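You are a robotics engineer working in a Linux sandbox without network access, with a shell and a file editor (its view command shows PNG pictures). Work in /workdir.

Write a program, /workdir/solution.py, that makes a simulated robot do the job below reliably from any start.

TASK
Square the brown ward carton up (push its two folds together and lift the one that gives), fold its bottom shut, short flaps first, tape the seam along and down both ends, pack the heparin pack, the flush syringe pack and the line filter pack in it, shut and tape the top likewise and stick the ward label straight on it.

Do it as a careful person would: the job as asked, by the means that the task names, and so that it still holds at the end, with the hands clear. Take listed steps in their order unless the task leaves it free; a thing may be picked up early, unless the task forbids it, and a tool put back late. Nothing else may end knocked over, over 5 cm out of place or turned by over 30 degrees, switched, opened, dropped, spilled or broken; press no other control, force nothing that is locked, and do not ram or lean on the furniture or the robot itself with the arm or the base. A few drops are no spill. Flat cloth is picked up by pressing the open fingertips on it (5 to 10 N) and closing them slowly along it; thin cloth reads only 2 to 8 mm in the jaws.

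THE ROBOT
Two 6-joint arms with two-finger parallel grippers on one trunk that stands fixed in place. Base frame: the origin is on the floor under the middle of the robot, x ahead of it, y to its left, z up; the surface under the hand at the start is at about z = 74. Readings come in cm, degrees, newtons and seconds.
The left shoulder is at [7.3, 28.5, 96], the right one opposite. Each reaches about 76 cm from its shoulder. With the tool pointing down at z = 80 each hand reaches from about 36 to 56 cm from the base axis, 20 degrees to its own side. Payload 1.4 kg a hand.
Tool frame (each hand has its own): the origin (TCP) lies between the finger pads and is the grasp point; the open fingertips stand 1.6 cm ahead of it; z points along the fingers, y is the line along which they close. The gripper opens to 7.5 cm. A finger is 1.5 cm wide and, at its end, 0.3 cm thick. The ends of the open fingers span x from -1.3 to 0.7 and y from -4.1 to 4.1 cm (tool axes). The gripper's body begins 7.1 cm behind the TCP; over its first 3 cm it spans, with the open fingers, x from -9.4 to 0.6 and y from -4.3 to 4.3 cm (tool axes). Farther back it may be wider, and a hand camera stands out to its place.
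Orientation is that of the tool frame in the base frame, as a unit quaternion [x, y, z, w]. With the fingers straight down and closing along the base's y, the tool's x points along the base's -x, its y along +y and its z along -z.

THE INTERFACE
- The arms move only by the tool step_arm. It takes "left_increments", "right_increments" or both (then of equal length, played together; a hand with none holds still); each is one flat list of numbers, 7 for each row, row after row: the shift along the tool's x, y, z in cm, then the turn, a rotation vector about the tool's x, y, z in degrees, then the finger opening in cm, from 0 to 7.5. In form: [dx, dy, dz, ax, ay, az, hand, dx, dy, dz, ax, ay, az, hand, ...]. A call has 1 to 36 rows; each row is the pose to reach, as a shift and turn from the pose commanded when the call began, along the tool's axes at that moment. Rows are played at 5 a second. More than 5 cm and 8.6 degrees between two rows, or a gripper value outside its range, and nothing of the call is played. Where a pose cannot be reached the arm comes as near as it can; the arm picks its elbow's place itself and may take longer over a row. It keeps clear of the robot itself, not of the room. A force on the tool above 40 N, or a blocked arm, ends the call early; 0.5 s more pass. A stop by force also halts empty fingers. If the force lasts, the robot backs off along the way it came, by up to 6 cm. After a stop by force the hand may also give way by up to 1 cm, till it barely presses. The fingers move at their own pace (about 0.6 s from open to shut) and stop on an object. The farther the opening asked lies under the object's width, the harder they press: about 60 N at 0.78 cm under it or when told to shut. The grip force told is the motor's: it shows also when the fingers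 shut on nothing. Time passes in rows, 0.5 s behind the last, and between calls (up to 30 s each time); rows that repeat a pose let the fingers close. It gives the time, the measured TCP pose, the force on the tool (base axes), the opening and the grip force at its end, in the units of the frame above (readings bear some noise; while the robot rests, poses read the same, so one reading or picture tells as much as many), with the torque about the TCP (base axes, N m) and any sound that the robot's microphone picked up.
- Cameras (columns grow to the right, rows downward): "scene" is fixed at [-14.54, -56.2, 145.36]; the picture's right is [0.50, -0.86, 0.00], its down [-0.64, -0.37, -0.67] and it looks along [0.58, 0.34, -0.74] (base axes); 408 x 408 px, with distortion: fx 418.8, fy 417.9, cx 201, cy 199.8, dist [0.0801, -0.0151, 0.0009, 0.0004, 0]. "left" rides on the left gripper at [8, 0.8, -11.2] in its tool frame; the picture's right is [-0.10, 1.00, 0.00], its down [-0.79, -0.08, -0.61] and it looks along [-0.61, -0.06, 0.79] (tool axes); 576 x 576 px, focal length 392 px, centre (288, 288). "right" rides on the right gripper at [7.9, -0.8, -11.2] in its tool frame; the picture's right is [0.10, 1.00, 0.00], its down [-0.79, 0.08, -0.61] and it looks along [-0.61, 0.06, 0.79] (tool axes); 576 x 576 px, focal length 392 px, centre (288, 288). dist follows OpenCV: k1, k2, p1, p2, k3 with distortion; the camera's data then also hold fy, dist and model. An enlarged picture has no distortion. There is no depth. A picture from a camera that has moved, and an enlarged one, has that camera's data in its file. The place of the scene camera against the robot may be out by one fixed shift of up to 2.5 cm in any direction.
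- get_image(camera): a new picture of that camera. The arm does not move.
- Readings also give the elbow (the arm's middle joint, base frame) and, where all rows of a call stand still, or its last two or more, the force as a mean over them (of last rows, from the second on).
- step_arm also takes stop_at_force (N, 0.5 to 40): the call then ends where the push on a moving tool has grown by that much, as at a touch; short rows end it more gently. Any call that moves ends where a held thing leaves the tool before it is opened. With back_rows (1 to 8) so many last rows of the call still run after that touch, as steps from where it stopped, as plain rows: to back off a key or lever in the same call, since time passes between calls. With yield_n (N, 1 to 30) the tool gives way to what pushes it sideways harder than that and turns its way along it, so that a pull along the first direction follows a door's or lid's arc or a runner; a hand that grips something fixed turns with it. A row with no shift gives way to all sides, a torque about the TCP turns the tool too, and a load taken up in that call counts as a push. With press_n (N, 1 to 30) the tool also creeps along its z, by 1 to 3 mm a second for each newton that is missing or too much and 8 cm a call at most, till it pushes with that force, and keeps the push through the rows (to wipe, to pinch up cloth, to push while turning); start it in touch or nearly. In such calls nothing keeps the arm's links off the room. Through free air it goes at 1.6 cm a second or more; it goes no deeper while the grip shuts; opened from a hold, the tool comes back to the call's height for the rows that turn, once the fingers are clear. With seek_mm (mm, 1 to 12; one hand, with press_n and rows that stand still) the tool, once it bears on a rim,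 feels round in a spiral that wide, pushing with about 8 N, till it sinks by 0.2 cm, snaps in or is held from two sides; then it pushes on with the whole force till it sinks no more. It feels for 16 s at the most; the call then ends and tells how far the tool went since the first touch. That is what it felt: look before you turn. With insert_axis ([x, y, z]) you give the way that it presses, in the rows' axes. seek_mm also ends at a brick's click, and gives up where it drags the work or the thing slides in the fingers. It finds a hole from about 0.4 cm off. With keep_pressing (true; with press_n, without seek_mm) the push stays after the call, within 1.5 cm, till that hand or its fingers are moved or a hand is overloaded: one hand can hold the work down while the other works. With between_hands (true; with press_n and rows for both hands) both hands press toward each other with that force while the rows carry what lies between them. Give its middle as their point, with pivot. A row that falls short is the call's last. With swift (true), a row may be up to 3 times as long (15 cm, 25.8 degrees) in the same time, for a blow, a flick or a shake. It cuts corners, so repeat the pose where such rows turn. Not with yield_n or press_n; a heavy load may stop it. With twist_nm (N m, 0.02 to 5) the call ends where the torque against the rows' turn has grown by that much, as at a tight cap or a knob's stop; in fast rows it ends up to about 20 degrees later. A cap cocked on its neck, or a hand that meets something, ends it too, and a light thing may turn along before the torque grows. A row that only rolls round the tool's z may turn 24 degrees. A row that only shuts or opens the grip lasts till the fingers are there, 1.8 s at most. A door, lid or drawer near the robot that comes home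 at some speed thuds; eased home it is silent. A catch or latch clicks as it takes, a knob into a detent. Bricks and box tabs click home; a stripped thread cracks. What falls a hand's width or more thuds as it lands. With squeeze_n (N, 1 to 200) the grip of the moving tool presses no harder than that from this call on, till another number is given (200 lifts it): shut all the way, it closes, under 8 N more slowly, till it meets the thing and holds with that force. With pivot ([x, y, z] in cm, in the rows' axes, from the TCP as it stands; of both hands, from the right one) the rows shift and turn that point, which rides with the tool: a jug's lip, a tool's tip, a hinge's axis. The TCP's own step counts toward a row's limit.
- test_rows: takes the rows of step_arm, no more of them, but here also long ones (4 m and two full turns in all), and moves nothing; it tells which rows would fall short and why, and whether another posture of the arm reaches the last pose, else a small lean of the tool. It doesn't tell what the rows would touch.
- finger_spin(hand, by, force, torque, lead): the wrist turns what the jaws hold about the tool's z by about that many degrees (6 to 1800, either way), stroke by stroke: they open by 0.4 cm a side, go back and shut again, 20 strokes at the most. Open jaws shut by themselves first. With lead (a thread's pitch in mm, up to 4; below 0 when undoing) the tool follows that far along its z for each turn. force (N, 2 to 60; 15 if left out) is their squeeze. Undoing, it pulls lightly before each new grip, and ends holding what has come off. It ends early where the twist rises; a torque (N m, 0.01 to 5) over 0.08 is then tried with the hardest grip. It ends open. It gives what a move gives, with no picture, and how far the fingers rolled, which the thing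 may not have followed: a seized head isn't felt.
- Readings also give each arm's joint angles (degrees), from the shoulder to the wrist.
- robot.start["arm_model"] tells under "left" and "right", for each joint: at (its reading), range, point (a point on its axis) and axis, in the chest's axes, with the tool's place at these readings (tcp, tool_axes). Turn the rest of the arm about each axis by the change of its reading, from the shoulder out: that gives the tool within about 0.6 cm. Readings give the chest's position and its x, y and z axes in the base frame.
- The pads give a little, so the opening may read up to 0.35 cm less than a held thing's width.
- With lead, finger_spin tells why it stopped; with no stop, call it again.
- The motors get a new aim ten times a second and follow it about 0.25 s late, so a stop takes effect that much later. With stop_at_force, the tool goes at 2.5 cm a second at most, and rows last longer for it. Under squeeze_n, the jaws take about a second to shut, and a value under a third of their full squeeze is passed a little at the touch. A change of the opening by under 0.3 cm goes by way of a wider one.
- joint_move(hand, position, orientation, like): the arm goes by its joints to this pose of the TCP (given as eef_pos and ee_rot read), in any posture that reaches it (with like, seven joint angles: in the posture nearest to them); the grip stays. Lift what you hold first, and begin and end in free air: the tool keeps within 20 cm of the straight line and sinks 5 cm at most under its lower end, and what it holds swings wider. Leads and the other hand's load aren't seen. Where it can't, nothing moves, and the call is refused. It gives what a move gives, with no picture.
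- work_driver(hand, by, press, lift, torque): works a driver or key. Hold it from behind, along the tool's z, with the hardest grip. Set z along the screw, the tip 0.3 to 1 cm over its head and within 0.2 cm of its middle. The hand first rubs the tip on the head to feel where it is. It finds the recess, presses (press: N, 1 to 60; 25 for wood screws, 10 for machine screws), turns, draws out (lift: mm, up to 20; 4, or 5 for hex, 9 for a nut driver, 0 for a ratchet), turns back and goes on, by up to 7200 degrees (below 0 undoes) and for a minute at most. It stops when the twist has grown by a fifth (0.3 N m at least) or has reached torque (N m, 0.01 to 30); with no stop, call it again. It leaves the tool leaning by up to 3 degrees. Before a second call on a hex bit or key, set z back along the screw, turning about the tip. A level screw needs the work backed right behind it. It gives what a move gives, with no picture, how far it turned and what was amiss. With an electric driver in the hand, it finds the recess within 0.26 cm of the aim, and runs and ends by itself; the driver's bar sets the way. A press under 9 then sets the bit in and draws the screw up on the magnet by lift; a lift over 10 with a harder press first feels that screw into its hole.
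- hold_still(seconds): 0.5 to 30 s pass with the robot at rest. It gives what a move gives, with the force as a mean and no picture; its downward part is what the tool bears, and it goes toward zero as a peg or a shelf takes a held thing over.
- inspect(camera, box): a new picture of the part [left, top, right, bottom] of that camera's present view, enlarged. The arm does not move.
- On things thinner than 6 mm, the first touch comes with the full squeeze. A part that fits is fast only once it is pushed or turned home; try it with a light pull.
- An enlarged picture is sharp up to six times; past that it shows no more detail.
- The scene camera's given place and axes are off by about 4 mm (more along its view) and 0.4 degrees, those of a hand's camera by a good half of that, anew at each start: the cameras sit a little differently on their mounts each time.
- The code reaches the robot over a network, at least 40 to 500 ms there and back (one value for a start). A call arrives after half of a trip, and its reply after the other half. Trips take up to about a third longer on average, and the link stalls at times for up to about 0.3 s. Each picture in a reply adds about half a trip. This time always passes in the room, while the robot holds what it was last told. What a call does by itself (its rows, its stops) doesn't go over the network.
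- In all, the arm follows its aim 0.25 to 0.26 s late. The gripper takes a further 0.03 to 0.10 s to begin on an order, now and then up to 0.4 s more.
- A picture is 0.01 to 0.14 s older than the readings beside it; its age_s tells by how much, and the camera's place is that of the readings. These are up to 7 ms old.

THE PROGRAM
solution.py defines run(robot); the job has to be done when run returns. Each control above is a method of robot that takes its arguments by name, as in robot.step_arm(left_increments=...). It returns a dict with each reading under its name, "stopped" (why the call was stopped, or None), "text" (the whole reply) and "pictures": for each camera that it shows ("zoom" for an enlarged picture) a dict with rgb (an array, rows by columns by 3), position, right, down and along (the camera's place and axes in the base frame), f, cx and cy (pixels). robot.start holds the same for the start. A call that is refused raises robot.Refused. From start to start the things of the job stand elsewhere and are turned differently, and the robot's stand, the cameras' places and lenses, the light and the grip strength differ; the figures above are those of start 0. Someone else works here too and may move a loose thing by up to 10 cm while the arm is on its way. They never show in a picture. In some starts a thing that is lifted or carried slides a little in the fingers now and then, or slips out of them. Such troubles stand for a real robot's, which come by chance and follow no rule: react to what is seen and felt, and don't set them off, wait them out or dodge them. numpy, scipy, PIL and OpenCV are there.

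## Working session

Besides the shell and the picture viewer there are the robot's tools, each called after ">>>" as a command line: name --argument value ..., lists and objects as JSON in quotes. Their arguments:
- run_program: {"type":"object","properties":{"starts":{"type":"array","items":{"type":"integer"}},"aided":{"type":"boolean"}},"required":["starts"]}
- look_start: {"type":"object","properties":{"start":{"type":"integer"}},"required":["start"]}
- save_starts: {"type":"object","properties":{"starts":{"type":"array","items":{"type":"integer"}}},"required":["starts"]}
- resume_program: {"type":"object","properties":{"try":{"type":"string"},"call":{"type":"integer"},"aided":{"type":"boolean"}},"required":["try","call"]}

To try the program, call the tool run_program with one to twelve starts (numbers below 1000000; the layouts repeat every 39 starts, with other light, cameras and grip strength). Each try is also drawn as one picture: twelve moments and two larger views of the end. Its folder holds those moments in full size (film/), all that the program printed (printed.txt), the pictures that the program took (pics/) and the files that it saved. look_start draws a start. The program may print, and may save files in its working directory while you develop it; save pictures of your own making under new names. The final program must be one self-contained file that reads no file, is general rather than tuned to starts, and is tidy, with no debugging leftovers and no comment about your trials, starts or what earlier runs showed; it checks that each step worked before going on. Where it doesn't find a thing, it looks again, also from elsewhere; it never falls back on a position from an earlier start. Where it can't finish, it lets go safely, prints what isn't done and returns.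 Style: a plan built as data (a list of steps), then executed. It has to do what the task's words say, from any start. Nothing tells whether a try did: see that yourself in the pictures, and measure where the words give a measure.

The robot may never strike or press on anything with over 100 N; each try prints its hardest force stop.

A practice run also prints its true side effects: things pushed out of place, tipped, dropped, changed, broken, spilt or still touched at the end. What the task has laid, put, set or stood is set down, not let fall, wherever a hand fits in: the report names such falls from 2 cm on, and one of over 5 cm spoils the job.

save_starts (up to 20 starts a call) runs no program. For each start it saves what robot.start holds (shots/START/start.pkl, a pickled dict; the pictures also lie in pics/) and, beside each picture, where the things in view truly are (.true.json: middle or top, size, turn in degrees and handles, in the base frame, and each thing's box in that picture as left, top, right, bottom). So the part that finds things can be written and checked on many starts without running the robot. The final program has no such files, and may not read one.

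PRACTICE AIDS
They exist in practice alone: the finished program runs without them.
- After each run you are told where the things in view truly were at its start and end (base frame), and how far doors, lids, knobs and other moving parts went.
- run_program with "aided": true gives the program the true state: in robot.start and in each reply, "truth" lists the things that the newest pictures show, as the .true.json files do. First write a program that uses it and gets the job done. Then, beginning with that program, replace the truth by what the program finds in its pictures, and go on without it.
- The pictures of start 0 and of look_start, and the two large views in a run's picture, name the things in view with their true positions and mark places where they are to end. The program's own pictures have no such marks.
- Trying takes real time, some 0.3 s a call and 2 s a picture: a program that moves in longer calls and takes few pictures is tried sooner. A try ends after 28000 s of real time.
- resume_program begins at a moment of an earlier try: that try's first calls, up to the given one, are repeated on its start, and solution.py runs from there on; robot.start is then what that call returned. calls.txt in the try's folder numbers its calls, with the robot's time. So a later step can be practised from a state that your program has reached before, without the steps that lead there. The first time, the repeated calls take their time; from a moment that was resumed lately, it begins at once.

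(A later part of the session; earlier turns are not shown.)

```bash
cd /workdir && cat src/b_driver.py src/c_room.py dev/lab.py dev/mk.sh dev/dry.py
```

```text
# ---------------------------------------------------------------- moving the arms

class Trouble(Exception):
    """A step did not go as planned."""


class Arms:
    """Plays paths of (pose, opening) on the robot and keeps track of what was commanded."""

    def __init__(self, robot):
        self.robot = robot
        self.reading = robot.start
        self.command = {hand: self.pose(hand) for hand in SIDE}
        self.opening = {hand: min(OPEN, self.width(hand) + 0.1) for hand in SIDE}

    def joints(self, hand):
        return np.delete(self.reading[hand + '_joint angles'], 2)

    def pose(self, hand):
        return Pose(self.reading[hand + '_eef_pos'], forward(hand, self.joints(hand))[0].R)

    def width(self, hand):
        return self.reading[hand + '_gripper_width']

    def force(self, hand):
        return np.array(self.reading.get(hand + '_mean force', self.reading[hand + '_ft_force']))

    def call(self, name, **arguments):
        reply = getattr(self.robot, name)(**arguments)
        if 'left_eef_pos' in reply:
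            self.reading = reply
        return reply

    def refined(self, paths):
        """The paths at equal length, in steps that one row can take."""
        fine, last = {hand: [] for hand in paths}, dict(self.command)
        for k in range(max(map(len, paths.values()))):
            step = {hand: path[min(k, len(path) - 1)] for hand, path in paths.items()}
            count = 1 + int(max((np.array(last[hand].gap(pose)) / (4.8, 8.3)).max() for hand, (pose, _) in step.items()))
            for hand, (pose, opening) in step.items():
                fine[hand] += [(last[hand].toward(pose, (n + 1) / count), opening) for n in range(count)]
                last[hand] = pose
        return fine

    def play(self, paths, **options):
        """Plays one path for each named hand, together. Returns True if it was stopped by a touch that was asked for."""
        paths = self.refined(paths)
        for first in range(0, max(map(len, paths.values())), 36):
            rows, ends = {}, {}
            for hand, path in paths.items():
                part = path[first:first + 36]
                start = self.command[hand]
                rows[hand + '_increments'] = [round(float(number), 4) for pose, opening in part for number in
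                                              (*start.local(pose.p), *turn_vector(start.R.T @ pose.R), opening)]
                ends[hand] = part[-1]
            reply = self.call('step_arm', **rows, **options)
            for hand, (pose, opening) in ends.items():
                self.command[hand], self.opening[hand] = pose, opening
            short = [line for line in reply['text'].splitlines() if 'out of reach' in line]
            if reply['stopped'] or short:
                for hand in paths:
                    if reply['stopped'] or any(line.startswith(hand) for line in short):
                        self.command[hand] = self.pose(hand)
                if short or 'stop_at_force' not in options:
                    raise Trouble(reply['stopped'] or short[0])
                return True
        return False

    def line(self, hand, *goals, opening=None, speed=3.0, spin=7.0, rows=1):
        """A path of straight pieces from the commanded pose through the goals."""
        path, start = [], self.command[hand]
        opening = self.opening[hand] if opening is None else opening
        for goal in goals:
            length, angle = start.gap(goal)
            count = int(np.ceil(max(rows, length / speed, angle / spin)))
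            path += [(start.toward(goal, (k + 1) / count), opening) for k in range(count)]
            start = goal
        return path

    def swing(self, hand, *goals, opening=None):
        """A path through the goals along which the joints turn evenly."""
        path, start = [], self.command[hand]
        opening = self.opening[hand] if opening is None else opening
        for goal in goals:
            q0, q1 = inverse(hand, start)[0], inverse(hand, goal)[0]
            count = 1
            while True:
                poses = [start] + [forward(hand, q0 + (q1 - q0) * k / count)[0] for k in range(1, count)] + [goal]
                worst = max(max(a.gap(b)[0] / 4.2, a.gap(b)[1] / 7.8) for a, b in zip(poses, poses[1:]))
                if worst <= 1:
                    break
                if count > 150:
                    raise Trouble('no smooth way for the %s hand' % hand)
                count = int(np.ceil(count * worst))
            path += [(pose, opening) for pose in poses[1:]]
            start = goal
        return path

    def move(self, hand, *goals, opening=None, speed=3.0, spin=7.0, rows=1, **options):
        return self.play({hand: self.line(hand, *goals, opening=opening, speed=speed, spin=spin, rows=rows)}, **options)

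    def grip(self, hand, opening, squeeze=200):
        self.play({hand: [(self.command[hand], opening)] * 4}, squeeze_n=squeeze)
        return self.width(hand)

    def settle(self, hand, goal, within=0.1, tries=3):
        """Takes out what the soft joints lag behind the goal."""
        for _ in range(tries):
            now = self.pose(hand)
            length, angle = now.gap(goal)
            if length < within and angle < 10 * within:
                break
            self.move(hand, Pose(self.command[hand].p + goal.p - now.p, goal.R @ now.R.T @ self.command[hand].R))


# ---------------------------------------------------------------- keeping clear of things

def pointing(azimuth, pitch, roll=0):
    """Tool axes for fingers that point this far below the horizon; without roll the camera hangs under them."""
    return axes(heading(azimuth, -pitch), x=heading(azimuth, -pitch - 90)) @ turn(Z * roll)


def radial(hand, point):
    return bearing(point - shoulder(hand))


def between(one, other):
    return (np.linalg.norm(one[:, None, :3] - other[None, :, :3], axis=2) - one[:, None, 3] - other[None, :, 3]).min()


class Mover(Arms):
    """Chooses postures and ways that keep clear of the boxes in self.things."""

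    def __init__(self, robot):
        super().__init__(robot)
        self.things = {}
        self.load = {hand: np.zeros((0, 4)) for hand in SIDE}

    def balls(self, hand, pose, opening):
        load = self.load[hand]
        return np.vstack([arm_balls(hand, pose, opening), np.column_stack([pose.at(load[:, :3]), load[:, 3]])])

    def room(self, hand, poses, opening=None, skip=(), other=None, floor=-99):
        """The least clearance (cm) of the arm at these poses, and what limits it. Five degrees of a joint count as 1 cm."""
        opening = self.opening[hand] if opening is None else opening
        least = min((inverse(hand, pose)[1] / 5, 'reach') for pose in poses)
        if least[0] <= floor:
            return least
        boxes = {name: box for name, box in {**TRUNK, **self.things}.items() if not any(word in name for word in skip)}
        if other is None:
            other = self.balls(OTHER[hand], self.command[OTHER[hand]], self.opening[OTHER[hand]])
        for pose in poses:
            balls = self.balls(hand, pose, opening)
            gaps = [(box.distance(balls), name) for name, box in boxes.items()]
            if 'table' not in skip:
                gaps.append(((balls[:, 2] - balls[:, 3]).min() - TABLE, 'table'))
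            if 'arm' not in skip:
                gaps.append((between(balls, other) - 2, 'arm'))
            least = min(least, *gaps)
            if least[0] <= floor:
                break
        return least

    def choose(self, hand, choices, poses, enough=2.5, **options):
        """Of (cost, choice) pairs the choice whose poses have the most room for their cost."""
        best, score = None, -np.inf
        for cost, choice in sorted(choices, key=lambda pair: pair[0]):
            if enough - cost <= score:
                break
            room, limit = self.room(hand, poses(choice), floor=score + cost, **options)
            if min(room, enough) - cost > score:
                best, score = (choice, room, limit), min(room, enough) - cost
        return best

    def route(self, hand, goal, opening=None, skip=()):
        """A path to the goal that keeps clear of everything."""
        start = self.command[hand]
        wide = max(self.opening[hand], self.opening[hand] if opening is None else opening)
        want = min(2.5, self.room(hand, [start, goal], wide, skip)[0] - 0.3)

        def raised(pose, up, back):
            return pose + (Z * up - pose.R[:, 2] * back)

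        lifts = [(0, 0), (5, 0), (0, 6), (6, 6), (12, 0), (12, 8), (20, 6)]
        ways = [(sum(a) + sum(b), [raised(p, *lift) for p, lift in ((start, a), (goal, b)) if any(lift)]) for a in lifts for b in lifts]
        ways = [way for _, way in sorted(ways, key=lambda pair: pair[0])]
        middle = (inverse(hand, start)[0] + inverse(hand, goal)[0]) / 2
        spread = np.random.default_rng(0).normal(size=(150, 6)) * [20, 25, 25, 25, 20, 30]
        for k, q in enumerate(np.clip(middle + spread, LIMITS[:, 0] + 15, LIMITS[:, 1] - 15)):
            way = ways[k % 25]
            ways.append(way[:1] + [forward(hand, q)[0]] + way[1:])
        best, score = None, -np.inf
        for way in ways:
            if way and self.room(hand, way, wide, skip, floor=max(score, 0))[0] <= max(score, 0):
                continue
            try:
                path = self.swing(hand, *way, goal, opening=opening)
            except Trouble:
                continue
            room = self.room(hand, [pose for pose, _ in path], wide, skip, floor=score)[0]
            if room > score:
                best, score = path, room
            if room >= want:
                break
        if score < min(want, 0.5):
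            raise Trouble('no free way for the %s hand (%s)' % (hand, self.room(hand, [start, goal], wide, skip)[1]))
        return best

    def travel(self, hand, goal, opening=None, skip=()):
        self.play({hand: self.route(hand, goal, opening, skip)})


# ---- laboratory helpers
import pickle
np.set_printoptions(precision=2, suppress=True, linewidth=170)
az = heading
KNOWN = ['t:', 'chest', 'stops so far', 'stopped in'] + [h + k for h in SIDE for k in ('_eef', '_ee_rot', '_ft_', '_gripper_w', '_finger_f', '_joint a', '_elbow', '_mean f', ' joints allow')]
class Lab(Mover):
    def __init__(self, robot):
        self.T = {}; self.n = 0; self.note(robot.start); Mover.__init__(self, robot)
    def note(self, r):
        self.fresh = []
        for t in r.get('truth') or []:
            k = t['name'].replace('brown ward carton ', ''); self.T[k] = t; self.fresh.append(k)
    def call(self, name, **kw):
        self.n += 1; r = Arms.call(self, name, **kw); self.note(r)
        if name not in ('get_image', 'inspect'):
            extra = [l[:150] for l in r['text'].split('\n') if not any(l.startswith(p) for p in KNOWN)]
            if extra: print('  !', self.n, extra)
        return r
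    def pic(self, c): return self.call('get_image', camera=c)['pictures'][c]
    def zoom(self, c, box): return self.call('inspect', camera=c, box=[int(b) for b in box])['pictures']['zoom']
    def state(self, *tag, only=''):
        T = self.T; c = T.get('brown ward carton', {}) if 'brown ward carton' in self.fresh else {}
        print(f'#{self.n}', *tag, *([c['centre'], c['yaw'], c['tilt']] if c else []), ' '.join(f"{''.join(w[0] for w in k.split())}={t['now']:.0f}" for k, t in sorted(T.items()) if 'now' in t and k in self.fresh and k != 'back wall' and (abs(t['now']) > .5)))
    def flat(self):
        t = self.T['inside']; u = az(t['yaw'] + 180); v = cross(Z, u); C = np.array(t['top']) - 4.7 * v; C[2] = 74
        return (lambda s, t, z=0: C + u * (11 - s) + v * t + Z * z), u, v
    def clear(self, h, pose, opening=OPEN, skip=()):
        B = arm_balls(h, pose, opening); W = dict(TRUNK)
        for k, t in self.T.items():
            if 'size' in t and 'centre' in t and 'carton' != k[-6:] and not any(s in k for s in skip): W[k] = Box(level(*t['centre'], t['yaw']), t['size'])
        d = {k: w.distance(B) for k, w in W.items()}; d['reach'] = inverse(h, pose)[1] / 5
        k = min(d, key=d.get); return round(d[k], 1), k
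    def go(self, **goals):
        for h, g in goals.items():
            c = self.clear(h, g[0], g[1])
            if c[0] < .5: print('tight', h, c)
        self.play({h: self.swing(h, g[0], opening=g[1]) for h, g in goals.items()})
def best(h, p, z, y):
    return max([axes(z, y=s * np.asarray(y)) for s in (1, -1)], key=lambda R: inverse(h, Pose(p, R))[1])
def run(robot):
    b = Lab(robot)
    try: trial(b)
    except Trouble as e: print('TROUBLE', b.n, str(e)[:200])
def cam_mount(h):
    s=SIDE[h]; al=unit([-.61,-.06*s,.79]); r=unit([-.10*s,1,0]); return Pose([8,.8*s,-11.2],axes(al,x=r))
def eye_pose(b,h,target,dist,azs,els,skip=()):
    bestp=None
    for a in azs:
      for e in els:
        d=heading(a,-e)
        for r in range(0,360,20):
            C=Pose(np.asarray(target)-d*dist,axes(d,x=cross(d,Z))@turn(Z*r)); P=C@cam_mount(h).inverse()
            m=min(inverse(h,P)[1]/5,4); q=inverse(h,P)[0]
            if m<=0: continue
            B=arm_balls(h,P,7.5); O=arm_balls(OTHER[h],b.command[OTHER[h]],7.5)
            m=min(m,b.clear(h,P,skip=skip)[0],(B[:,2]-B[:,3]).min()-76,(np.linalg.norm(B[:,None,:3]-O[None,:,:3],axis=2)-B[:,None,3]-O[None,:,3]).min()-2)-abs(q[5])*.003
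            if bestp is None or m>bestp[0]: bestp=(m,P,a,e,r)
    if bestp[0]<1: print('eye tight',bestp[0],bestp[2:])
    return bestp[1]
def project(p,P):
    d=np.asarray(P,float)-p['position'];z=d@p['along']
    return np.stack([p['cx']+p['f']*(d@p['right'])/z,p['cy']+p['f']*(d@p['down'])/z],-1)
def zoom_at(b,h,P,size):
    C=b.pose(h)@cam_mount(h); l=C.local(P); c=288+392*l[:2]/l[2]; r=392*size/2/l[2]; c=np.clip(c,r,576-r)
    return b.zoom(h,[*(c-r),*(c+r)])
def szoom(b,P,size):
    p=b.robot.start['pictures'].get('scene') or b.pic('scene'); b.robot.start['pictures']['scene']=p
    c=project(p,P); r=p['f']*size/2/((np.asarray(P)-p['position'])@p['along']); c=np.clip(c,r,408-r)
    return b.zoom('scene',[*(c-r),*(c+r)])
def boxframe(b,end='bottom'):
    """upper rim frame from the truth: x toward the left wall"""
    T=b.T; pts=[];E1=[]
    for k,sg in (('left',1),('right',-1)):
        n=f'{k} {end} flap'
        if n in b.seen: pts.append((np.array(T[n]['pivot']),11*sg,0))
    for k,sg in (('front',1),('back',-1)):
        n=f'{k} {end} flap'
        if n in b.seen: pts.append((np.array(T[n]['pivot'])-Z*.4,0,7.5*sg*(1 if end=='bottom' else -1)))
    if len(pts)<2: print('few points',b.seen)
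    r=least_squares(lambda x:np.concatenate([level(*x).at(a,c,0)-p for p,a,c in pts]),[*pts[0][0],120])
    return level(*r.x)
def look(b,*cams):
    b.seen=set()
    for c in cams or ('scene','left','right'): b.pic(c); b.seen|=set(b.fresh)
    b.fresh=list(b.seen)
def carton_things(B,short=0,long=0):
    th={'carton body':Box(B@Pose(-Z*(B.p[2]-74)/2),(22.4,15.4,B.p[2]-74+.8))}
    for name,yaw,dist,w,ang in (('near',0,11,14.4,short),('far',180,11,14.4,short),('right',90,7.5,21.6,long),('left',-90,7.5,21.6,long)):
        th[f'carton {name} flap']=Box(B@level(0,0,0,yaw)@Pose([dist,0,.2],turn(Y*-ang))@Pose(Z*3.8),(.4,w,7.6))
    return th
def others(b):
    return {k:Box(level(*t['centre'],t['yaw']),t['size']) for k,t in b.T.items() if 'size' in t and 'centre' in t and 'carton' != k[-6:] and 'leaflet' not in k}
#!/bin/bash
cd /workdir; cat src/a_geometry.py src/b_driver.py src/c_room.py dev/lab.py "$@" > solution.py; python3 -m py_compile solution.py
"""kinematic dry run of solution.py: python3 dev/dry.py START"""
import sys,pickle,json,glob,io,contextlib
ns={}; exec(open('/workdir/solution.py').read(),ns); globals().update(ns)
class Fake:
    class Refused(Exception): pass
    def __init__(s,n):
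        s.start=pickle.load(open(f'/workdir/shots/{n}/start.pkl','rb'))
        s.truth=[t for f in glob.glob(f'/workdir/shots/{n}/pics/*.true.json') for t in json.load(open(f))['things']]
        s.start['truth']=s.truth; s.n=0; s.msgs=[]
        s.P={h:forward(h,np.delete(s.start[h+'_joint angles'],2))[0] for h in SIDE}; s.g={h:7.5 for h in SIDE}
        s.W=dict(TRUNK); s.W['table']=Box(Pose([40,0,69]),(200,200,9))
        for t in s.truth:
            if 'size' in t and 'centre' in t and t['name']!='brown ward carton' and 'leaflet' not in t['name']: s.W[t['name']]=Box(level(*t['centre'],t['yaw']),t['size'])
    def reply(s):
        r={'text':'t: 0','stopped':None,'truth':s.truth,'pictures':dict(s.start['pictures'],zoom=s.start['pictures']['left'])}
        for h in SIDE: r.update({h+'_eef_pos':s.P[h].p,h+'_joint angles':np.insert(inverse(h,s.P[h])[0],2,0),h+'_gripper_width':s.g[h],h+'_ft_force':np.zeros(3),h+'_ft_torque':np.zeros(3)})
        return r
    def step_arm(s,**k):
        s.n+=1; rows={h:np.reshape(k[h+'_increments'],(-1,7)) for h in SIDE if h+'_increments' in k}; P0=dict(s.P); worst={}
        for i in range(len(next(iter(rows.values())))):
            for h,r in rows.items():
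                P=P0[h]@Pose(r[i,:3],turn(r[i,3:6])); d,a=P.gap(s.P[h]); s.P[h]=P; s.g[h]=r[i,6]
                c={'reach':inverse(h,P)[1]/5,'row':min(5-d,8.6-a)}
                B=arm_balls(h,P,r[i,6]); c.update({n:w.distance(B) for n,w in s.W.items()})
                O=arm_balls(OTHER[h],s.P[OTHER[h]],s.g[OTHER[h]])
                c['other arm']=(np.linalg.norm(B[:,None,:3]-O[None,:,:3],axis=2)-B[:,None,3]-O[None,:,3]).min()-1
                for n,v in c.items():
                    if v<min(0,worst.get((h,n),0)): worst[h,n]=v
        if worst: s.msgs.append(f'call {s.n}: '+', '.join(f'{h[0]} {n} {v:.1f}' for (h,n),v in worst.items()))
        return s.reply()
    def other(s,**k): s.n+=1; return s.reply()
    get_image=inspect=hold_still=other
f=Fake(int(sys.argv[1]))
import os
if os.environ.get('PRE'): exec(os.environ['PRE'])
with contextlib.redirect_stdout(io.StringIO() if len(sys.argv)<3 else sys.stdout): run(f)
print('\n'.join(f.msgs[:25]) or 'dry run clean',f.n,'calls')
```

```bash
cd /workdir && for f in s1 s2 s3 s4 fold fold2 f3 twist gun t1 t2 t3 t4 p2 flip l2 v1; do echo "#### $f"; cat dev/$f.py; done
```

```text
#### s1
SP=11.5; SK=15
def trial(b):
    at,u,v=b.flat()
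    a0=bearing(-v)-SK; d=az(a0); R=axes(az(a0,-20),x=az(a0+90)); A=np.array([-.3,-3.95,1.6])
    tip=lambda: b.pose('left').at(A)
    P=at(SP,12.6)-d*1.5; G=lambda P: placing(P,R,A)
    S=at(17,-3,1); RP=axes(-Z,x=v)
    print(b.clear('left',G(P)))
    b.go(left=(G(P+Z*12),7.5),right=(placing(S+Z*10,RP,TIP),7.5))
    b.move('right',placing(S+Z*1,RP,TIP),speed=2); b.move('right',pushing('right',placing(S,RP,TIP),-Z*12),rows=3); print(b.force('right'))
    b.move('left',G(P+Z*1.2),speed=2)
    b.move('left',G(P-Z*.4),rows=5); z0=tip()[2]
    b.move('left',G(P+Z*1.5))
    P[2]=z0+.42; b.settle('left',G(P),.05)
    for k,x in enumerate((.7,1.3,1.9,2.6,3.3,4)):
        b.move('left',b.command['left']+(d*(x-(tip()-P)@d)-Z*(tip()[2]-P[2]-.1*max(0,x-1.9))*.5),rows=3)
        if k in (1,3,5): b.pic('left'); b.state(tip()-P,b.force('left'))
    b.move('right',b.command['right']+(Z*14-u*8),opening=0)
    for k in range(1,7):
        b.move('left',b.command['left']-R[:,1]*.25,opening=7.5*(1-k/6),rows=2,squeeze_n=20)
    b.move('left',b.command['left'],rows=4,squeeze_n=200);b.pic('left');b.state('pinched',b.width('left'))
    if b.width('left')<.1 and hasattr(b.robot,'joint_move'): return
    GR=Pose([15-SP,12.6-.9,0],axes(az(-90-SK),x=X))    # tool in the left wall's frame
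    W0=placing(np.array([44,-6,102.]),turn(Z*50)@turn(X*12),GR.p)
    b.move('left',b.command['left']+Z*8,speed=1.5); b.pic('left'); b.state('up')
    b.move('left',W0@GR,speed=2); b.pic('left'); b.pic('scene'); b.state('air',b.reading['left_ft_torque'],W0.at(7.5,0,0))
    print(b.T['left wall']['centre'],b.T['back wall']['centre'],W0.at(-11,0,0))
    S=W0.at(-19,4,0); RR=axes(az(30,-50),x=-Z)
    b.go(right=(placing(S+Z*6,RR,TIP),0)); b.move('right',placing(S,RR,TIP),speed=1.5); b.pic('right')
    for th in (20,45,70,90,110):
        b.move('left',(W0@Pose(ZERO,turn(Y*th)))@GR,spin=5); b.pic('scene'); b.state(th,b.reading['left_ft_torque'],b.force('right'))
    b.pic('left');b.pic('right')
    b.move('left',(W0@Pose(ZERO,turn(Y*75)))@GR,spin=5); b.move('right',b.command['right']+Z*4-W0.R[:,0]*8); b.pic('scene'); b.pic('left'); b.state('relaxed')
    b.call('hold_still',seconds=15); b.pic('left'); b.state('15 s')
#### s2
SP=11.5; SK=8; PI=48
def trial(b):
    at,u,v=b.flat()
    a0=bearing(-v)-SK; d=az(a0); R=axes(az(a0,-PI),x=az(a0+90)); A=np.array([-.3,-3.75,1.6])
    tip=lambda: b.pose('left').at(A)
    P=at(SP,14.1); G=lambda P: placing(P,R,A)
    S=at(22,-5,1); RP=axes(-Z,x=v)
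    b.go(left=(G(P+Z*12),7.5),right=(placing(S+Z*10,RP,TIP),7.5))
    b.move('right',placing(S+Z*1,RP,TIP),speed=2); b.move('right',pushing('right',placing(S,RP,TIP),-Z*12),rows=3)
    b.move('left',G(P+Z*1.2),speed=2)
    b.move('left',G(P-Z*.5),rows=5); z0=tip()[2]; print(z0,b.force('left'))
    b.move('left',G(P+Z*1.5))
    P[2]=z0+.38; b.settle('left',G(P),.05); off=b.command['left'].p-b.pose('left').p
    b.move('left',b.command['left']-v*2.2,speed=.5); b.pic('left'); b.state(tip()-P,b.force('left'))
    H=P-v*8.8
    for ph,r in ((8,6.5),(20,6),(35,5.2),(48,4.4)):
        b.move('left',G(H+r*(v*cos(ph)+Z*sin(ph)))+off,speed=.4); b.pic('left'); b.state(ph,b.force('left'))
    p0=b.command['left']
    b.play({'left':[(p0-R[:,1]*3.6*k/8,7.5*(1-k/8)) for k in range(1,9)]},squeeze_n=20)
    b.move('left',b.command['left'],rows=4,squeeze_n=200);b.pic('left');b.state('pinched',b.width('left'))
    if b.width('left')<.1 and hasattr(b.robot,'joint_move'): return
    b.move('right',b.command['right']+(Z*14-u*12),opening=0)
    FL=Pose([15-SP,5.3,0],turn(X*25)); GR=FL@Pose([0,6,0],axes(az(-90-SK),x=X))    # tool in the left wall's frame
    W0=placing(np.array([44,-6,104.]),turn(Z*50)@turn(X*10),GR.p)
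    b.move('left',b.command['left']+Z*8,speed=1.5); b.pic('left'); b.state('up')
    b.move('left',W0@GR,speed=2); b.pic('left'); b.pic('scene'); b.state('air',b.reading['left_ft_torque'])
    print(b.T['left wall']['centre'],W0.at(7.5,0,0),b.T['back wall']['centre'],W0.at(-11,0,0))
    S=W0.at(-18,3,0); RR=axes(az(30,-50),x=-Z)
    b.go(right=(placing(S+Z*6,RR,TIP),0)); b.move('right',placing(S,RR,TIP),speed=1.5); b.pic('right')
    for th in (20,45,70,90,110):
        b.move('left',(W0@Pose(ZERO,turn(Y*th)))@GR,spin=5); b.pic('scene'); b.state(th,b.reading['left_ft_torque'],b.force('right'))
    b.pic('left');b.pic('right')
    b.move('left',(W0@Pose(ZERO,turn(Y*75)))@GR,spin=5); b.move('right',b.command['right']+Z*4-W0.R[:,0]*8); b.pic('scene'); b.pic('left'); b.state('relaxed')
    b.call('hold_still',seconds=15); b.pic('left'); b.state('15 s')
#### s3
SP=11.5; SK=8
def trial(b):
    b.opening['left']=0; b.opening['right']=0
    FL=Pose([15-SP,5.3,0],turn(X*25)); GR=FL@Pose([0,6,0],axes(az(-90-SK),x=X))
    W0=placing(np.array([44,-6,104.]),turn(Z*50)@turn(X*10),GR.p)
    b.move('left',(W0@Pose(ZERO,turn(Y*103)))@GR,spin=5); b.pic('scene'); b.state('over')
    b.move('left',(W0@Pose(ZERO,turn(Y*70)))@GR,spin=5); b.move('right',b.command['right']+Z*4-W0.R[:,0]*8); b.pic('scene'); b.state('relaxed')
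    b.travel('right',Pose([25,-48,100],pointing(-30,70)))
    e1=az(120); e2=cross(Z,e1); C=np.array([44,-24,74.])
    W=Pose(C+11*e1-7.5*e2+Z*12.6,np.column_stack([e2,Z,e1]))
    GR=Pose([15-SP,5.3,0],turn(X*26))@Pose([0,6.8,0],axes(az(-90-SK),x=X))
    print(inverse('left',W@GR),inverse('left',W@GR+Z*4))
    b.move('left',W@GR+(Z*4+e1*4),speed=2,spin=5); b.pic('scene'); b.pic('left'); b.state('hang',b.T['left wall']['centre'],W.at(7.5,0,0))
    b.move('left',W@GR+Z*1,speed=1); b.pic('scene'); b.state('low',b.T['left wall']['centre'],b.force('left'))
    b.move('left',W@GR-Z*.5,speed=1); b.pic('scene'); b.state('down',b.T['left wall']['centre'],b.force('left'))
    for o in (1,1.6,2.5,4): b.move('left',b.command['left'],opening=o,rows=2)
    b.move('left',b.command['left']@Pose(-Z*6)); b.pic('scene'); b.pic('left'); b.pic('right'); b.state('free')
    for k,t in b.T.items():
        if 'wall' in k or 'flap' in k: print(k,t['centre'],t['pivot'],t['axis'])
#### s4
SP=11.5; SK=8
def trial(b):
    b.opening['left']=0; b.opening['right']=0
    FL=Pose([15-SP,5.3,0],turn(X*25)); GR0=FL@Pose([0,6,0],axes(az(-90-SK),x=X))
    W0=placing(np.array([44,-6,104.]),turn(Z*50)@turn(X*10),GR0.p)
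    GR=Pose([15-SP,5.3,0],turn(X*3))@Pose([0,6.6,0],axes(az(-90-SK),x=X))
    W1=b.command['left']@GR.inverse()@Pose(ZERO,turn(Y*-95)); r0=b.command['right']
    e1=az(130); e2=cross(Z,e1); C=np.array([42,-16,80.])
    HANG=Pose(C+11*e1-7.5*e2+Z*12.6,np.column_stack([e2,Z,e1]))@Pose([15-SP,5.3,0],turn(X*26))@Pose([0,6.8,0],axes(az(-90-SK),x=X))
    roll=lambda th:(W1@Pose(ZERO,turn(Y*th)))@GR
    for th,dwell in ((115,0),(115,10),(135,0),(155,0)):
        b.move('left',roll(th),spin=5)
        if dwell: b.call('hold_still',seconds=dwell)
        b.pic('scene'); b.state('over',th,b.reading['left_ft_torque'])
        b.move('left',roll(75),spin=5); b.move('right',r0+Z*6-W0.R[:,0]*16); b.pic('scene'); b.state('relaxed')
        b.move('left',roll(75).toward(HANG,.5)+Z*6,speed=2,spin=5); b.pic('scene'); b.state('half')
        b.move('left',HANG,speed=2,spin=5); b.pic('scene'); b.state('hang')
        b.move('left',roll(75).toward(HANG,.5)+Z*6,roll(60),speed=2,spin=5); b.move('right',r0+Z*3,r0)
#### fold
SP=11.5; SK=8
def arc(B,yaw,dist,along,r,ph):
    return (B@level(0,0,0,yaw)@Pose([dist,along,0 if dist>9 else .4],turn(Y*-ph))).at(.4,0,r)
def foldpair(b,B,spec,top,skip,dwell):
    paths={}; oth=np.array([[0,0,0,0.]])
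    for h,(yaw,dist,r,als) in spec.items():
        n=-(B@level(0,0,0,yaw)).R[:,0]; ra=radial(h,B.p); ch=[]
        for a in range(-60,76,15):
          for p in range(25,86,10):
            for ro in range(-90,91,30):
              for al in als:
                R=pointing(ra+a*-SIDE[h],p,ro); lean=R[:,2]@n
                if lean>-.45: ch.append((abs(lean-.45)*2+abs(ro)*.004+abs(al)*.1,(R,al,a,p,ro)))
        ps=lambda c,phs=(-20,45,90,top):[placing(arc(B,yaw,dist,c[1],r,ph),c[0],TIP) for ph in phs]
        c,room,why=b.choose(h,ch,ps,opening=0,skip=skip,other=oth,enough=1.5); print(h,c[1:],round(room,1),why)
        oth=np.vstack([arm_balls(h,p,0) for p in ps(c)[2:]])
        paths[h]=ps(c,np.arange(-24,top+1,4))
    for h in paths: b.travel(h,paths[h][0],0)
    for h in paths: b.settle(h,paths[h][0],.2,1)
    n=len(next(iter(paths.values())))
    for i,j in ((0,13),(13,22),(22,n)):
        b.play({h:[(p,0) for p in paths[h][i:j]] for h in paths}); look(b,'scene'); b.state(j*4-28,b.force('left'),b.force('right'))
    b.call('hold_still',seconds=dwell); look(b); b.state('dwelt')
    b.play({h:[(p,0) for p in paths[h][:8:-3]]+[(paths[h][9]+Z*k,0) for k in (2,3)] for h in paths}); look(b); b.state('off')
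#### fold2
def crease2(b,B,tops):
    paths={}; oth=np.array([[0,0,0,0.]])
    for h,yaw in (('left',0),('right',180)):
        ch=[(abs(p-70)*.01+abs(al)*.1,(pointing(radial(h,B.p)+a,p,ro),al,a,p,ro)) for a in range(-60,61,15) for p in (55,62,70,80,90) for ro in range(-105,106,15) for al in (-2,0,2)]
        ps=lambda c,phs=(60,100,140):[placing(arc(B,yaw,11,c[1],5.6,ph),c[0],TIP) for ph in phs]
        b.things['rim']=Box(B@level(0,0,0,yaw)@Pose([11,0,-5]),(.4,15,10.4))
        c,room,why=b.choose(h,ch,ps,opening=0,skip=('body','near','far'),other=oth,enough=1.2); print(c[1:],round(room,1),why); b.things.pop('rim')
        oth=np.vstack([arm_balls(h,p,0) for p in ps(c)]); paths[h]=ps(c,np.linspace(55,tops[h],18))
    for h in paths: b.travel(h,paths[h][0],0)
    b.play({h:[(p,0) for p in paths[h]+paths[h][-1:]*3] for h in paths}); look(b,'left','right'); b.state('crease',b.force('left'),b.force('right'))
    b.play({h:[(p,0) for p in paths[h][::-2]+[paths[h][0]@Pose(-Z*2)]] for h in paths})
#### f3
def crease(b,B,yaw,top,dwell,h='right'):
    ch=[(abs(p-80)*.02+abs(al)*.1,(pointing(radial(h,B.p)+a,p,ro),al,a,p,ro)) for a in range(-60,61,20) for p in (60,70,80,90) for ro in range(-90,91,30) for al in (-2,0,2)]
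    ps=lambda c,phs=(60,100,top):[placing(arc(B,yaw,11,c[1],6,ph),c[0],TIP) for ph in phs]
    b.things['rim']=Box(B@level(0,0,0,yaw)@Pose([11,0,-5]),(.4,15,10.4))
    c,room,why=b.choose(h,ch,ps,opening=0,skip=('body','near','far'),enough=1.5); print(c[1:],round(room,1),why); b.things.pop('rim')
    P=ps(c,range(55,top+1,5)); b.travel(h,P[0],0)
    b.play({h:[(p,0) for p in P[:-4]]}); look(b,'scene',h); b.state(top-20,b.force(h))
    b.play({h:[(p,0) for p in P[-4:]]}); b.call('hold_still',seconds=dwell); look(b,'scene',h); b.state(top,b.force(h))
    b.play({h:[(p,0) for p in P[::-2]]+[(P[0]+Z*3,0)]}); look(b,'scene',h); b.state('off')
def trial(b):
    b.opening['left']=0; b.opening['right']=0
    look(b); B=boxframe(b); print(B.p,B.yaw); b.things={**others(b),**carton_things(B,70)}
    b.travel('left',Pose([30,10,102],pointing(-30,60)),skip=('carton',))
    crease(b,B,180,155,1); crease(b,B,0,145,5)
    look(b); B=boxframe(b); print(B.p,B.yaw)
    foldpair(b,B,{'left':(-90,7.5,5.3,(8,)),'right':(90,7.5,5.3,(-6,))},88,('carton body','left flap','right flap','near','far'),3)
    B=boxframe(b); print(B.p,B.yaw)
#### twist
def flapframe(B,side,ph):
    """x along the hinge toward the near end, z toward the tip"""
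    return B@Pose([0,7.5*side,.4],turn(X*ph*side))
def wrench(h,pose,F,M):
    q=inverse(h,pose)[0]; t=jacobian(h,q).T@np.r_[np.asarray(F)*.573,np.asarray(M)]
    return forward(h,q+np.degrees(t/STIFFNESS))[0]
def twist(b,B,side,top=72,press=9):
    G=Pose([9.3,0,5.8],pointing(180,15)); P=lambda ph:flapframe(B,side,ph)@G
    now=b.T[('front' if side>0 else 'back')+' bottom flap'].get('now',0)
    b.travel('left',P(now)@Pose(-Z*6),3,skip=('carton',)); b.settle('left',P(now)@Pose(-Z*6),.15,1); b.move('left',b.command['left']@Pose(Z*6),speed=1.5)
    print(b.grip('left',0))
    def cmd(ph):
        arm=(P(ph).p-flapframe(B,side,0).p)@B.R[:,1]*-side
        return wrench('left',P(ph),-Z*press,B.R[:,0]*side*max(0,min(.45,(ph-now)*.012)-press*arm*.01))
    for i,j in ((now,top),):
        b.play({'left':[(cmd(ph),0) for ph in np.arange(i,j+1,4)]}); look(b,'scene','right'); b.state(j,b.force('left'),b.reading['left_ft_torque'])
    b.play({'left':[(cmd(top).toward(P(42),k/8),0) for k in range(1,9)]}); b.grip('left',2); b.move('left',b.command['left']+B.R[:,0]*7); look(b); b.state('off')
def shut(b,B,press=20):
    R=pointing(B.yaw+180,45)
    def hold(ph,r=5.6): return pushing('left',placing(B.at(6.5,0,.4+r*cos(ph)+.3*sin(ph)),R,TIP),-Z*press*np.clip((ph-35)/35,0,1)),min(7.5,2*(7.5-r*sin(ph)+.3*cos(ph)))
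    b.travel('left',hold(30)[0]+Z*2,7.5,skip=('carton',)); b.move('left',hold(30)[0])
    b.play({'left':[hold(ph) for ph in range(30,71,4)]}); look(b,'scene','left'); b.state('half',b.force('left'))
    b.play({'left':[hold(ph) for ph in range(74,91,4)]}); look(b,'scene','left'); b.state('shut',b.force('left'),B.local(b.pose('left').at(TIP)))
#### gun
ROLLER=np.array([14.15,-5,0]); REV=Pose([-5,-1.75,0],axes(-Z*cos(25)+X*sin(25),x=X)); RL=REV.local(ROLLER); NAT=Pose([-7.5,-1.75,0],axes(-Z,x=-X))
def gun(b):
    t=b.T['red tape gun']; return level(*t['centre'],t['yaw'])
def up(B,x,z,psi,y=0):
    d=B.R[:,0]; gx=-d*cos(psi)+Z*sin(psi); gy=d*sin(psi)+Z*cos(psi)
    return placing(B.at(x,y,z),np.column_stack([gx,gy,cross(gx,gy)]),ROLLER)@REV
GUN=np.array([[*REV.local([x,y,0]),r] for x,y,r in ((14.15,-5,2.5),(10,-2.5,2.8),(3.8,.8,5.8),(-9,-1.75,1.8),(-13.5,-1.75,1.8))])
def fetch(b,B):
    G=level(26.2,-54.9,76.9,-41)
    b.things.pop('red tape gun',0)
    b.travel('right',G@NAT+Z*14,5.5); b.move('right',G@NAT+Z*.3,speed=2); b.settle('right',G@NAT)
    b.grip('right',0); b.move('right',b.command['right']+Z*4,speed=1.5)
    G2=level(33,-52,77.1,28)
    b.move('right',G2@NAT+Z*4); b.move('right',G2@NAT,speed=1); b.grip('right',5.5); b.move('right',b.command['right']+Z*12)
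    G=G2-Z*.2
    b.travel('right',G@REV+Z*10,4.5); b.move('right',G@REV,speed=2); b.settle('right',G@REV)
    b.grip('right',0); b.move('right',b.command['right']+Z*10,speed=1.5); b.load['right']=GUN
    b.travel('right',up(B,-15,2,-80)); look(b); b.state('ready',gun(b).p,(b.pose('right')@REV.inverse()).p)
def seam(s,depth=0):
    """roller centre (x,z), and the surface normal, s cm from the far top edge"""
    r=1.2-depth; L=22.4; q=1.9; T=.58
    if s<0: return -11.2-r,T+s,(-1,0)
    if s<q: a=90*s/q; return -11.2-r*cos(a),T+r*sin(a),(-cos(a),sin(a))
    s-=q
    if s<L: return -11.2+s,T+r,(0,1)
    s-=L
    if s<q: a=90*s/q; return 11.2+r*sin(a),T+r*cos(a),(sin(a),cos(a))
    return 11.2+r,T-(s-q),(1,0)
def rollpose(B,s,psi,F,depth=0):
    x,z,n=seam(s,depth); return pushing('right',up(B,x,z,psi),-F*(B.R@[n[0],0,n[1]]),RL)
def gs(b,B,tag):
    look(b,'scene'); t=b.T['red tape gun']; c=b.T['brown ward carton']
    print('#',b.n,tag,B.local(b.pose('right').at(RL)),B.local(t['centre']),t['yaw'],t['tilt'],B.R.T@b.force('right'),c['centre'],c['yaw'],[k for k in b.fresh if 'tape' in k and 'gun' not in k])
GUN=np.array([[*REV.local([x,y,z]),1.5] for z in (-1.5,1.5) for x,y in [(14,-4.8),(12,-3.3),(10,-2),(-1,-2)]+[(3.8+4*cos(a),.8+4*sin(a)) for a in range(0,360,40)]]+[[*REV.local([x,-1.75,0]),1.7] for x in (-8,-11,-14)])
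def aside(b,B,gunposes):
    b.load['right']=GUN; oth=np.vstack([b.balls('right',p,2) for p in gunposes])
    ch=[(abs(p-50)*.02+abs(ro)*.005+abs(x-3)*.1,(pointing(radial('left',B.p)+a,p,ro),x,a,p,ro)) for a in range(-60,1,10) for p in (30,40,50,60) for ro in range(-60,61,20) for x in (0,3,6)]
    ps=lambda c:[placing(B.at(c[1],-5.6,.6),c[0],TIP)]
    c,room,why=b.choose('left',ch,ps,opening=0,skip=('carton',),other=oth,enough=1); print(c[1:],round(room,1),why)
    return ps(c)[0]
COM=REV.local([2.5,-.5,0])
def gp(B,x,y,z,psi,fx,fz):
    P=up(B,x,z,psi,y); return pushing('right',P,B.R@[fx,0,fz]+Z*4.9,RL,cross(P.R@(COM-RL),Z*4.9)*.01)
def laygun(b):
    G=level(33,-52,77.1,28); b.things.pop('red tape gun',0)
    b.travel('right',G@REV+Z*8,skip=('carton',)); b.move('right',G@REV+Z*.3,speed=1); b.grip('right',4.5); b.load['right']=np.zeros((0,4)); b.move('right',b.command['right']+Z*12)
#### t1
def trial(b):
    b.opening['left']=3.8; b.opening['right']=0
    B=level(42.95,-24.77,91.8,131)
    b.move('right',up(B,-15,-5,-90),speed=1.5); gs(b,B,'near')
    b.move('right',rollpose(B,-5.5,-90,0),speed=.6); gs(b,B,'touch')
    b.move('right',rollpose(B,-5.5,-90,6),rows=5); b.call('hold_still',seconds=1); gs(b,B,'press')
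    b.play({'right':[(rollpose(B,s,-90,6),0) for s in np.arange(-5.5,-.4,.5)]}); gs(b,B,'up')
    b.play({'right':[(rollpose(B,s,-90+s*4,6),0) for s in np.arange(0,5.1,.25)]}); gs(b,B,'corner')
    b.play({'right':[(rollpose(B,s,-70,6),0) for s in np.arange(5,12.1,.5)]}); gs(b,B,'top'); szoom(b,B.at(-5,0,2),26); b.pic('left')
    b.move('right',b.command['right']+Z*4,speed=.6); gs(b,B,'lift'); szoom(b,B.at(-5,0,2),26); b.pic('left')
#### t2
def trial(b):
    b.opening['left']=3.8; b.opening['right']=0
    B=level(42.95,-24.77,91.8,131); b.command['right']=rollpose(B,12,-70,6)
    R=pointing(130.05+180,45); b.command['left']=pushing('left',placing(level(42.95,-24.77,91.8,130.05).at(6.5,0,.7),R,TIP),-Z*20)
    b.play({'right':[(rollpose(B,s,-70,6),0) for s in np.arange(12,15.1,.5)]})
    PSI=lambda s:np.interp(s,[15,22,26.2,33],[-70,-55,-30,-30])
    P=aside(b,B,[up(B,*seam(s)[:2],PSI(s)) for s in (15,19,23,26,29,32)])
    b.move('left',placing(B.at(8.5,0,2),R,TIP),rows=5); gs(b,B,'let go'); b.state()
    b.move('left',placing(B.at(13,-6,3),R,TIP),P+Z*2,opening=0); b.move('left',P,speed=1); b.move('left',pushing('left',P,-Z*20),rows=5); gs(b,B,'held'); print(B.local(b.pose('left').at(TIP)))
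    b.play({'right':[(rollpose(B,s,PSI(s),6),0) for s in np.arange(15,24.1,.5)]}); gs(b,B,'end'); szoom(b,B.at(5,0,0),30)
    b.play({'right':[(rollpose(B,s,PSI(s),6),0) for s in np.arange(24,27.1,.15)]}); gs(b,B,'corner')
    b.play({'right':[(rollpose(B,s,PSI(s),6),0) for s in np.arange(27,32.6,.4)]}); gs(b,B,'down'); szoom(b,B.at(11,0,-2),24)
    for psi in (-45,-60,-75,-90):
        b.move('right',rollpose(B,32.5,psi,6),spin=3); gs(b,B,psi); szoom(b,B.at(11,0,-2),24)
    b.move('right',up(B,18,-5,-80),speed=.6); gs(b,B,'off'); szoom(b,B.at(11,0,-2),24)
#### t3
def trial(b):
    b.opening['left']=0; b.opening['right']=0
    B=level(42.95,-24.77,91.8,131); b.command['right']=rollpose(B,15,-70,6)
    def rp(x,z,psi,fx,fz): return pushing('right',up(B,x,z,psi),B.R@[fx,0,fz],RL)
    b.move('right',rp(1.9,1.78,-68,3.5,-5),rp(6,1.78,-55,3.5,-5),rp(10.5,1.78,-45,3.5,-5),speed=.5); gs(b,B,'end')
    b.move('right',rp(14.2,1.6,-35,3.5,0),speed=.3); gs(b,B,'past')
    b.move('right',rp(14,-1,-30,2.5,-2.5),speed=.3); gs(b,B,'below'); szoom(b,B.at(11,0,-2),24)
    b.move('right',rp(12.4,-1.2,-30,-5,-2),speed=.3); gs(b,B,'wall')
    b.move('right',rp(12.4,-5.5,-30,-5,-3.5),speed=.4); gs(b,B,'down'); szoom(b,B.at(11,0,-2),24)
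    for psi in (-45,-60,-75,-90):
        b.move('right',rp(12.4,-5.5,psi,-5,-2),spin=3); gs(b,B,psi)
        if 'snap' in b.reading['text']: break
    szoom(b,B.at(11,0,-2),24)
    b.move('right',up(B,18,-6,psi),speed=.6); gs(b,B,'off'); szoom(b,B.at(11,0,-2),24)
    b.move('right',up(B,18,6,-60),up(B,-5,6,-80),speed=2); gs(b,B,'away')
    b.move('left',b.pose('left')+(Z*3+B.R[:,0]*22),speed=1.5); b.pic('left'); szoom(b,B.at(5,0,0),34); look(b); b.state()
#### t4
def trial(b):
    b.opening['left']=0; b.opening['right']=0
    B=level(42.95,-24.77,91.8,131); b.command['right']=rollpose(B,15,-70,6); o=np.zeros(3)
    def step(tag,x,z,psi,fx,fz,free=(1,1,0),speed=.5):
        b.move('right',gp(B,*(np.array([x,0,z])+o),psi,fx,fz),speed=speed,spin=3); gs(b,B,tag)
        o[:]+=.7*(np.array([x,0,z])-B.local(b.pose('right').at(RL)))*free
        return 'snap' in b.reading['text']
    step('a',3,1.5,-65,2,-5); step('b',7,1.5,-55,2,-5); step('c',10.5,1.5,-45,2,-5)
    step('past',13.6,1,-38,2,0,(1,1,1),.3); step('below',13,-1,-35,.5,-1.5,(1,1,1),.3)
    step('wall',12.3,-1.5,-35,-3.5,-1.5,(0,1,1),.3); step('down',12.3,-5,-35,-3.5,-2,(0,1,1)); szoom(b,B.at(11,0,-2),24)
    for x,z,psi in ((13,-5,-50),(13.3,-5,-65),(13.6,-6,-65),(14.5,-6.5,-70),(15.5,-7,-75),(17,-7.5,-80),(18,-8,-90)):
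        if step((x,z,psi),x,z,psi,0,0,(0,1,0)): break
    b.move('right',up(B,18,-5,-60),speed=.6); szoom(b,B.at(11,0,-2),24)
    b.move('right',up(B,18,6,-60),up(B,-5,6,-80),speed=2)
    b.move('left',b.pose('left')+(Z*3+B.R[:,0]*22),speed=1.5); b.pic('left'); b.load['right']=GUN; laygun(b); szoom(b,B.at(5,0,0),34); look(b); b.state()
#### p2
def trial(b):
    b.opening['left']=0; b.opening['right']=0; real=hasattr(b.robot,'joint_move')
    B=level(44.7,-26,91.8,136)
    if real: b.command['left']=pushing('left',b.pose('left'),-Z*20)
    def step(x,z,psi):
        b.move('right',gp(B,x,0,z,psi,0,0),speed=.5,spin=3); print((x,z,psi),B.local(b.pose('right').at(RL)),B.R.T@b.force('right'))
        return 'snap' in b.reading['text']
    for k,s in enumerate([(13.5,-4.6,-35),(15,-4.6,-35),(17,-4.6,-35),(18,-4.6,-35),(19.3,-4.6,-35),(19.5,-6,-55),(20,-8,-70),(19,-10,-70),(19,-12,-70),(21,-12,-70)]):
        if step(*s): break
        if k in (2,4,6): szoom(b,B.at(14,0,-3),24)
    szoom(b,B.at(14,0,-3),24)
    b.move('right',up(B,19,-4,-60),up(B,18,6,-60),up(B,-5,6,-80),speed=2)
    b.move('left',b.pose('left')+(Z*3+B.R[:,0]*22),speed=1.5); b.pic('left'); b.load['right']=GUN; laygun(b); look(b)
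    if real: B=boxframe(b)
    b.things={**others(b),**carton_things(B,90,90)}; print(B.p,B.yaw)
    B2=level(45,-24,91.8,106); slide(b,B,B2); look(b); b.state(); B=boxframe(b) if real else B2; print(B.p,B.yaw)
    b.things={**others(b),**carton_things(B,90,90)}
    if abs(B.yaw-106)>10: return
    quarter(b,B.p,B.yaw,0,1); b.things=others(b); quarter(b,B.p,B.yaw,1,1)
    b.move('left',b.command['left']+Z*15); look(b); b.state()
#### flip
def centre(b):
    """body frame: origin at the middle of the walls, x toward the near end"""
    T=b.T; c=[np.array(T[k]['centre']) for k in ('left wall','right wall','front wall','back wall') if k in b.seen]
    return c
def slide(b,B,B2,press=4):
    P={}
    for h,x in (('left',7),('right',-6)):
        ch=[(abs(p-55)*.02+abs(ro)*.005+abs(a)*.01,pointing(radial(h,B.at(x,0,0))+a,p,ro)) for a in (-20,0,20) for p in (40,50,60,70) for ro in (-60,-30,0,30,60)]
        ps=lambda R,ks=(0,7,14),up=0:[placing(B.toward(B2,k/14).at(x,3,.55+up),R,TIP) for k in ks]
        R,room,why=b.choose(h,ch,lambda R:ps(R,up=1.5),opening=0,skip=('arm','flap'),enough=1); print(h,round(room,1),why)
        P[h]=ps(R,range(15)); b.travel(h,P[h][0]+Z*3,0)
    b.play({h:[(p,0) for p in [P[h][0]+Z*k for k in (2,1,0)]+[pushing(h,p,-Z*press) for p in P[h][:1]*3+P[h]+P[h][-1:]]+[P[h][-1]+Z*k for k in (0,1,2,4)]] for h in SIDE})
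def quarter(b,C,yaw,stage,s,cone=33,F=7,op=5):
    ax=heading(yaw); side=cross(Z,ax)
    def mid(th,lift=1):
        t=(stage*90+th)*s; R=turn(ax*t); pts=np.array([R@(side*y+Z*z) for y in (-7.7,7.7) for z in (5.6,-12.8)])
        return np.array([C[0],C[1],TABLE])+Z*(-pts[:,2].min()+lift*np.interp(th,[0,12,78,90],[0,1.5,1.5,0]))
    L=lambda th,out=0:placing(mid(th)+ax*(11.2+out),turn(ax*s*(th-45))@pointing(yaw+180,cone),[-1.0,0,1.6])
    keep=b.things; b.things={**others(b),'carton sweep':Box(level(*mid(45),yaw),(21.4,30,30))}
    ch=[(abs(ro)*.003+(1-pointing(a,p)[:,2]@ax)*3,(pointing(a,p,ro),a,p,ro)) for a in range(20,101,8) for p in range(10,61,10) for ro in range(-100,101,20)]
    ps=lambda c,ths=(0,45,90),out=0:[placing(mid(th)-ax*(11.2+out),c[0],TIP) for th in ths]
    c,room,why=b.choose('right',ch,lambda c:ps(c,out=1.2),opening=0,skip=('arm',),enough=1.5); print(c[1:],round(room,1),why,b.room('left',[L(t,1) for t in (0,45,90)],op,skip=('arm',)))
    Rr=lambda th,out=0:ps(c,(th,),out)[0]
    b.things=keep; b.travel('left',L(0,3),op); b.travel('right',Rr(0,3),0)
    for h,P in (('left',L(0,3)),('right',Rr(0,3))): b.settle(h,P,.2,1)
    def both(th,f,out=0): return {'left':(pushing('left',L(th,out),-ax*f),op),'right':(pushing('right',Rr(th,out),ax*f),0)}
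    def run(seq): b.play({h:[s[h] for s in seq] for h in SIDE})
    run([both(0,0,o) for o in (2,1,0)]+[both(0,F*k/4) for k in range(1,5)]); look(b,'scene'); b.state('clamp',b.force('left'),b.force('right'))
    run([both(th,F) for th in np.arange(3,46,3)]); look(b,'scene','right'); b.state('45')
    run([both(th,F) for th in np.arange(48,91,3)]); look(b,'scene'); b.state('90')
    run([both(90,F*k/4) for k in (3,2,1,0)]+[both(90,0,o) for o in (1,2,3)]); look(b,'scene','left'); b.state('off',[(k[0],b.T[k]['centre']) for k in ('left wall','right wall') if k in b.seen])
#### l2
def trial(b):
    t=b.T['ward label']; L=level(*t['centre'],t['yaw']); b.things=others(b); b.things.pop('ward label')
    def st(tag,size=22):
        look(b,'right'); szoom(b,b.pose('right').p+L.R[:,1]*3,size); t=b.T['ward label']; print('#',b.n,tag,b.pose('right').p,t['centre'],t['yaw'],t['tilt'],t['size'],b.force('right'),b.width('right'))
    P=Pose(L.at(2.7,-4.9,.3),pointing(8,20,-90)); print(inverse('right',P))
    d=heading(8)
    b.travel('right',P-d*5,3); b.settle('right',P-d*5); st('before')
    b.move('right',b.command['right']+d*5,speed=1); b.settle('right',P,tries=1); st('at')
    b.grip('right',0); st('shut')
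    b.move('right',b.command['right']+(Z*2-L.R[:,1]*.5),speed=.5); st('lift')
    b.move('right',b.command['right']+(Z*3-L.R[:,1]*2),speed=.5); st('lift2')
    b.move('right',b.command['right']+(Z*2-L.R[:,1]*6-d*4),speed=1); st('free')
    at,u,v=b.flat()
    Q=Pose([52,-28,84],pointing(-5,20,-90)); b.move('right',Q+Z*6,Q,speed=2); st('over')
    Q=Pose([55,-28,80],pointing(-5,25,-90)); b.move('right',Q,speed=1); st('low')
    b.move('right',Q-Z*3.3,speed=.5); st('down')
    b.move('right',b.command['right']+Z*.3,opening=1,rows=3); b.move('right',b.command['right']-d*4,speed=.5); st('out')
    b.move('right',b.command['right']+(Z*6-d*3),speed=1); st('away')
#### v1
def post(h,a,r,z,p): return Pose(shoulder(h)*[1,1,0]+heading(a)*r+Z*z,pointing(a,p))
def trial(b):
    D=[]
    def shot(h):
        p=b.pic(h); D.append(dict(hand=h,pic={k:v for k,v in p.items() if k!='rgb'},jpg=cv2.imencode('.png',p['rgb'])[1],tcp=(b.pose(h).p,b.pose(h).R),q=b.joints(h),other=b.joints(OTHER[h]),width=b.width(h)))
    b.play({h:b.swing(h,P,opening=0) for h,P in (('left',post('left',10,28,108,70)),('right',post('right',-10,24,104,78)))})
    for v in ((-110,22,100,88),(-60,22,100,88),(-10,22,100,88),(35,24,100,88),(20,33,110,66),(-30,33,110,66)):
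        b.play({'right':b.swing('right',post('right',*v))}); shot('right')
    b.play({'right':b.swing('right',post('right',-70,26,104,78)),'left':b.swing('left',post('left',-15,38,106,68))}); shot('left')
    b.play({'left':b.swing('left',post('left',-52,38,106,68))}); shot('left')
    b.pic('scene')
    for d in D: d.pop('jpg')
    pickle.dump(dict(views=D,truth=b.T),open('data.pkl','wb'))
```

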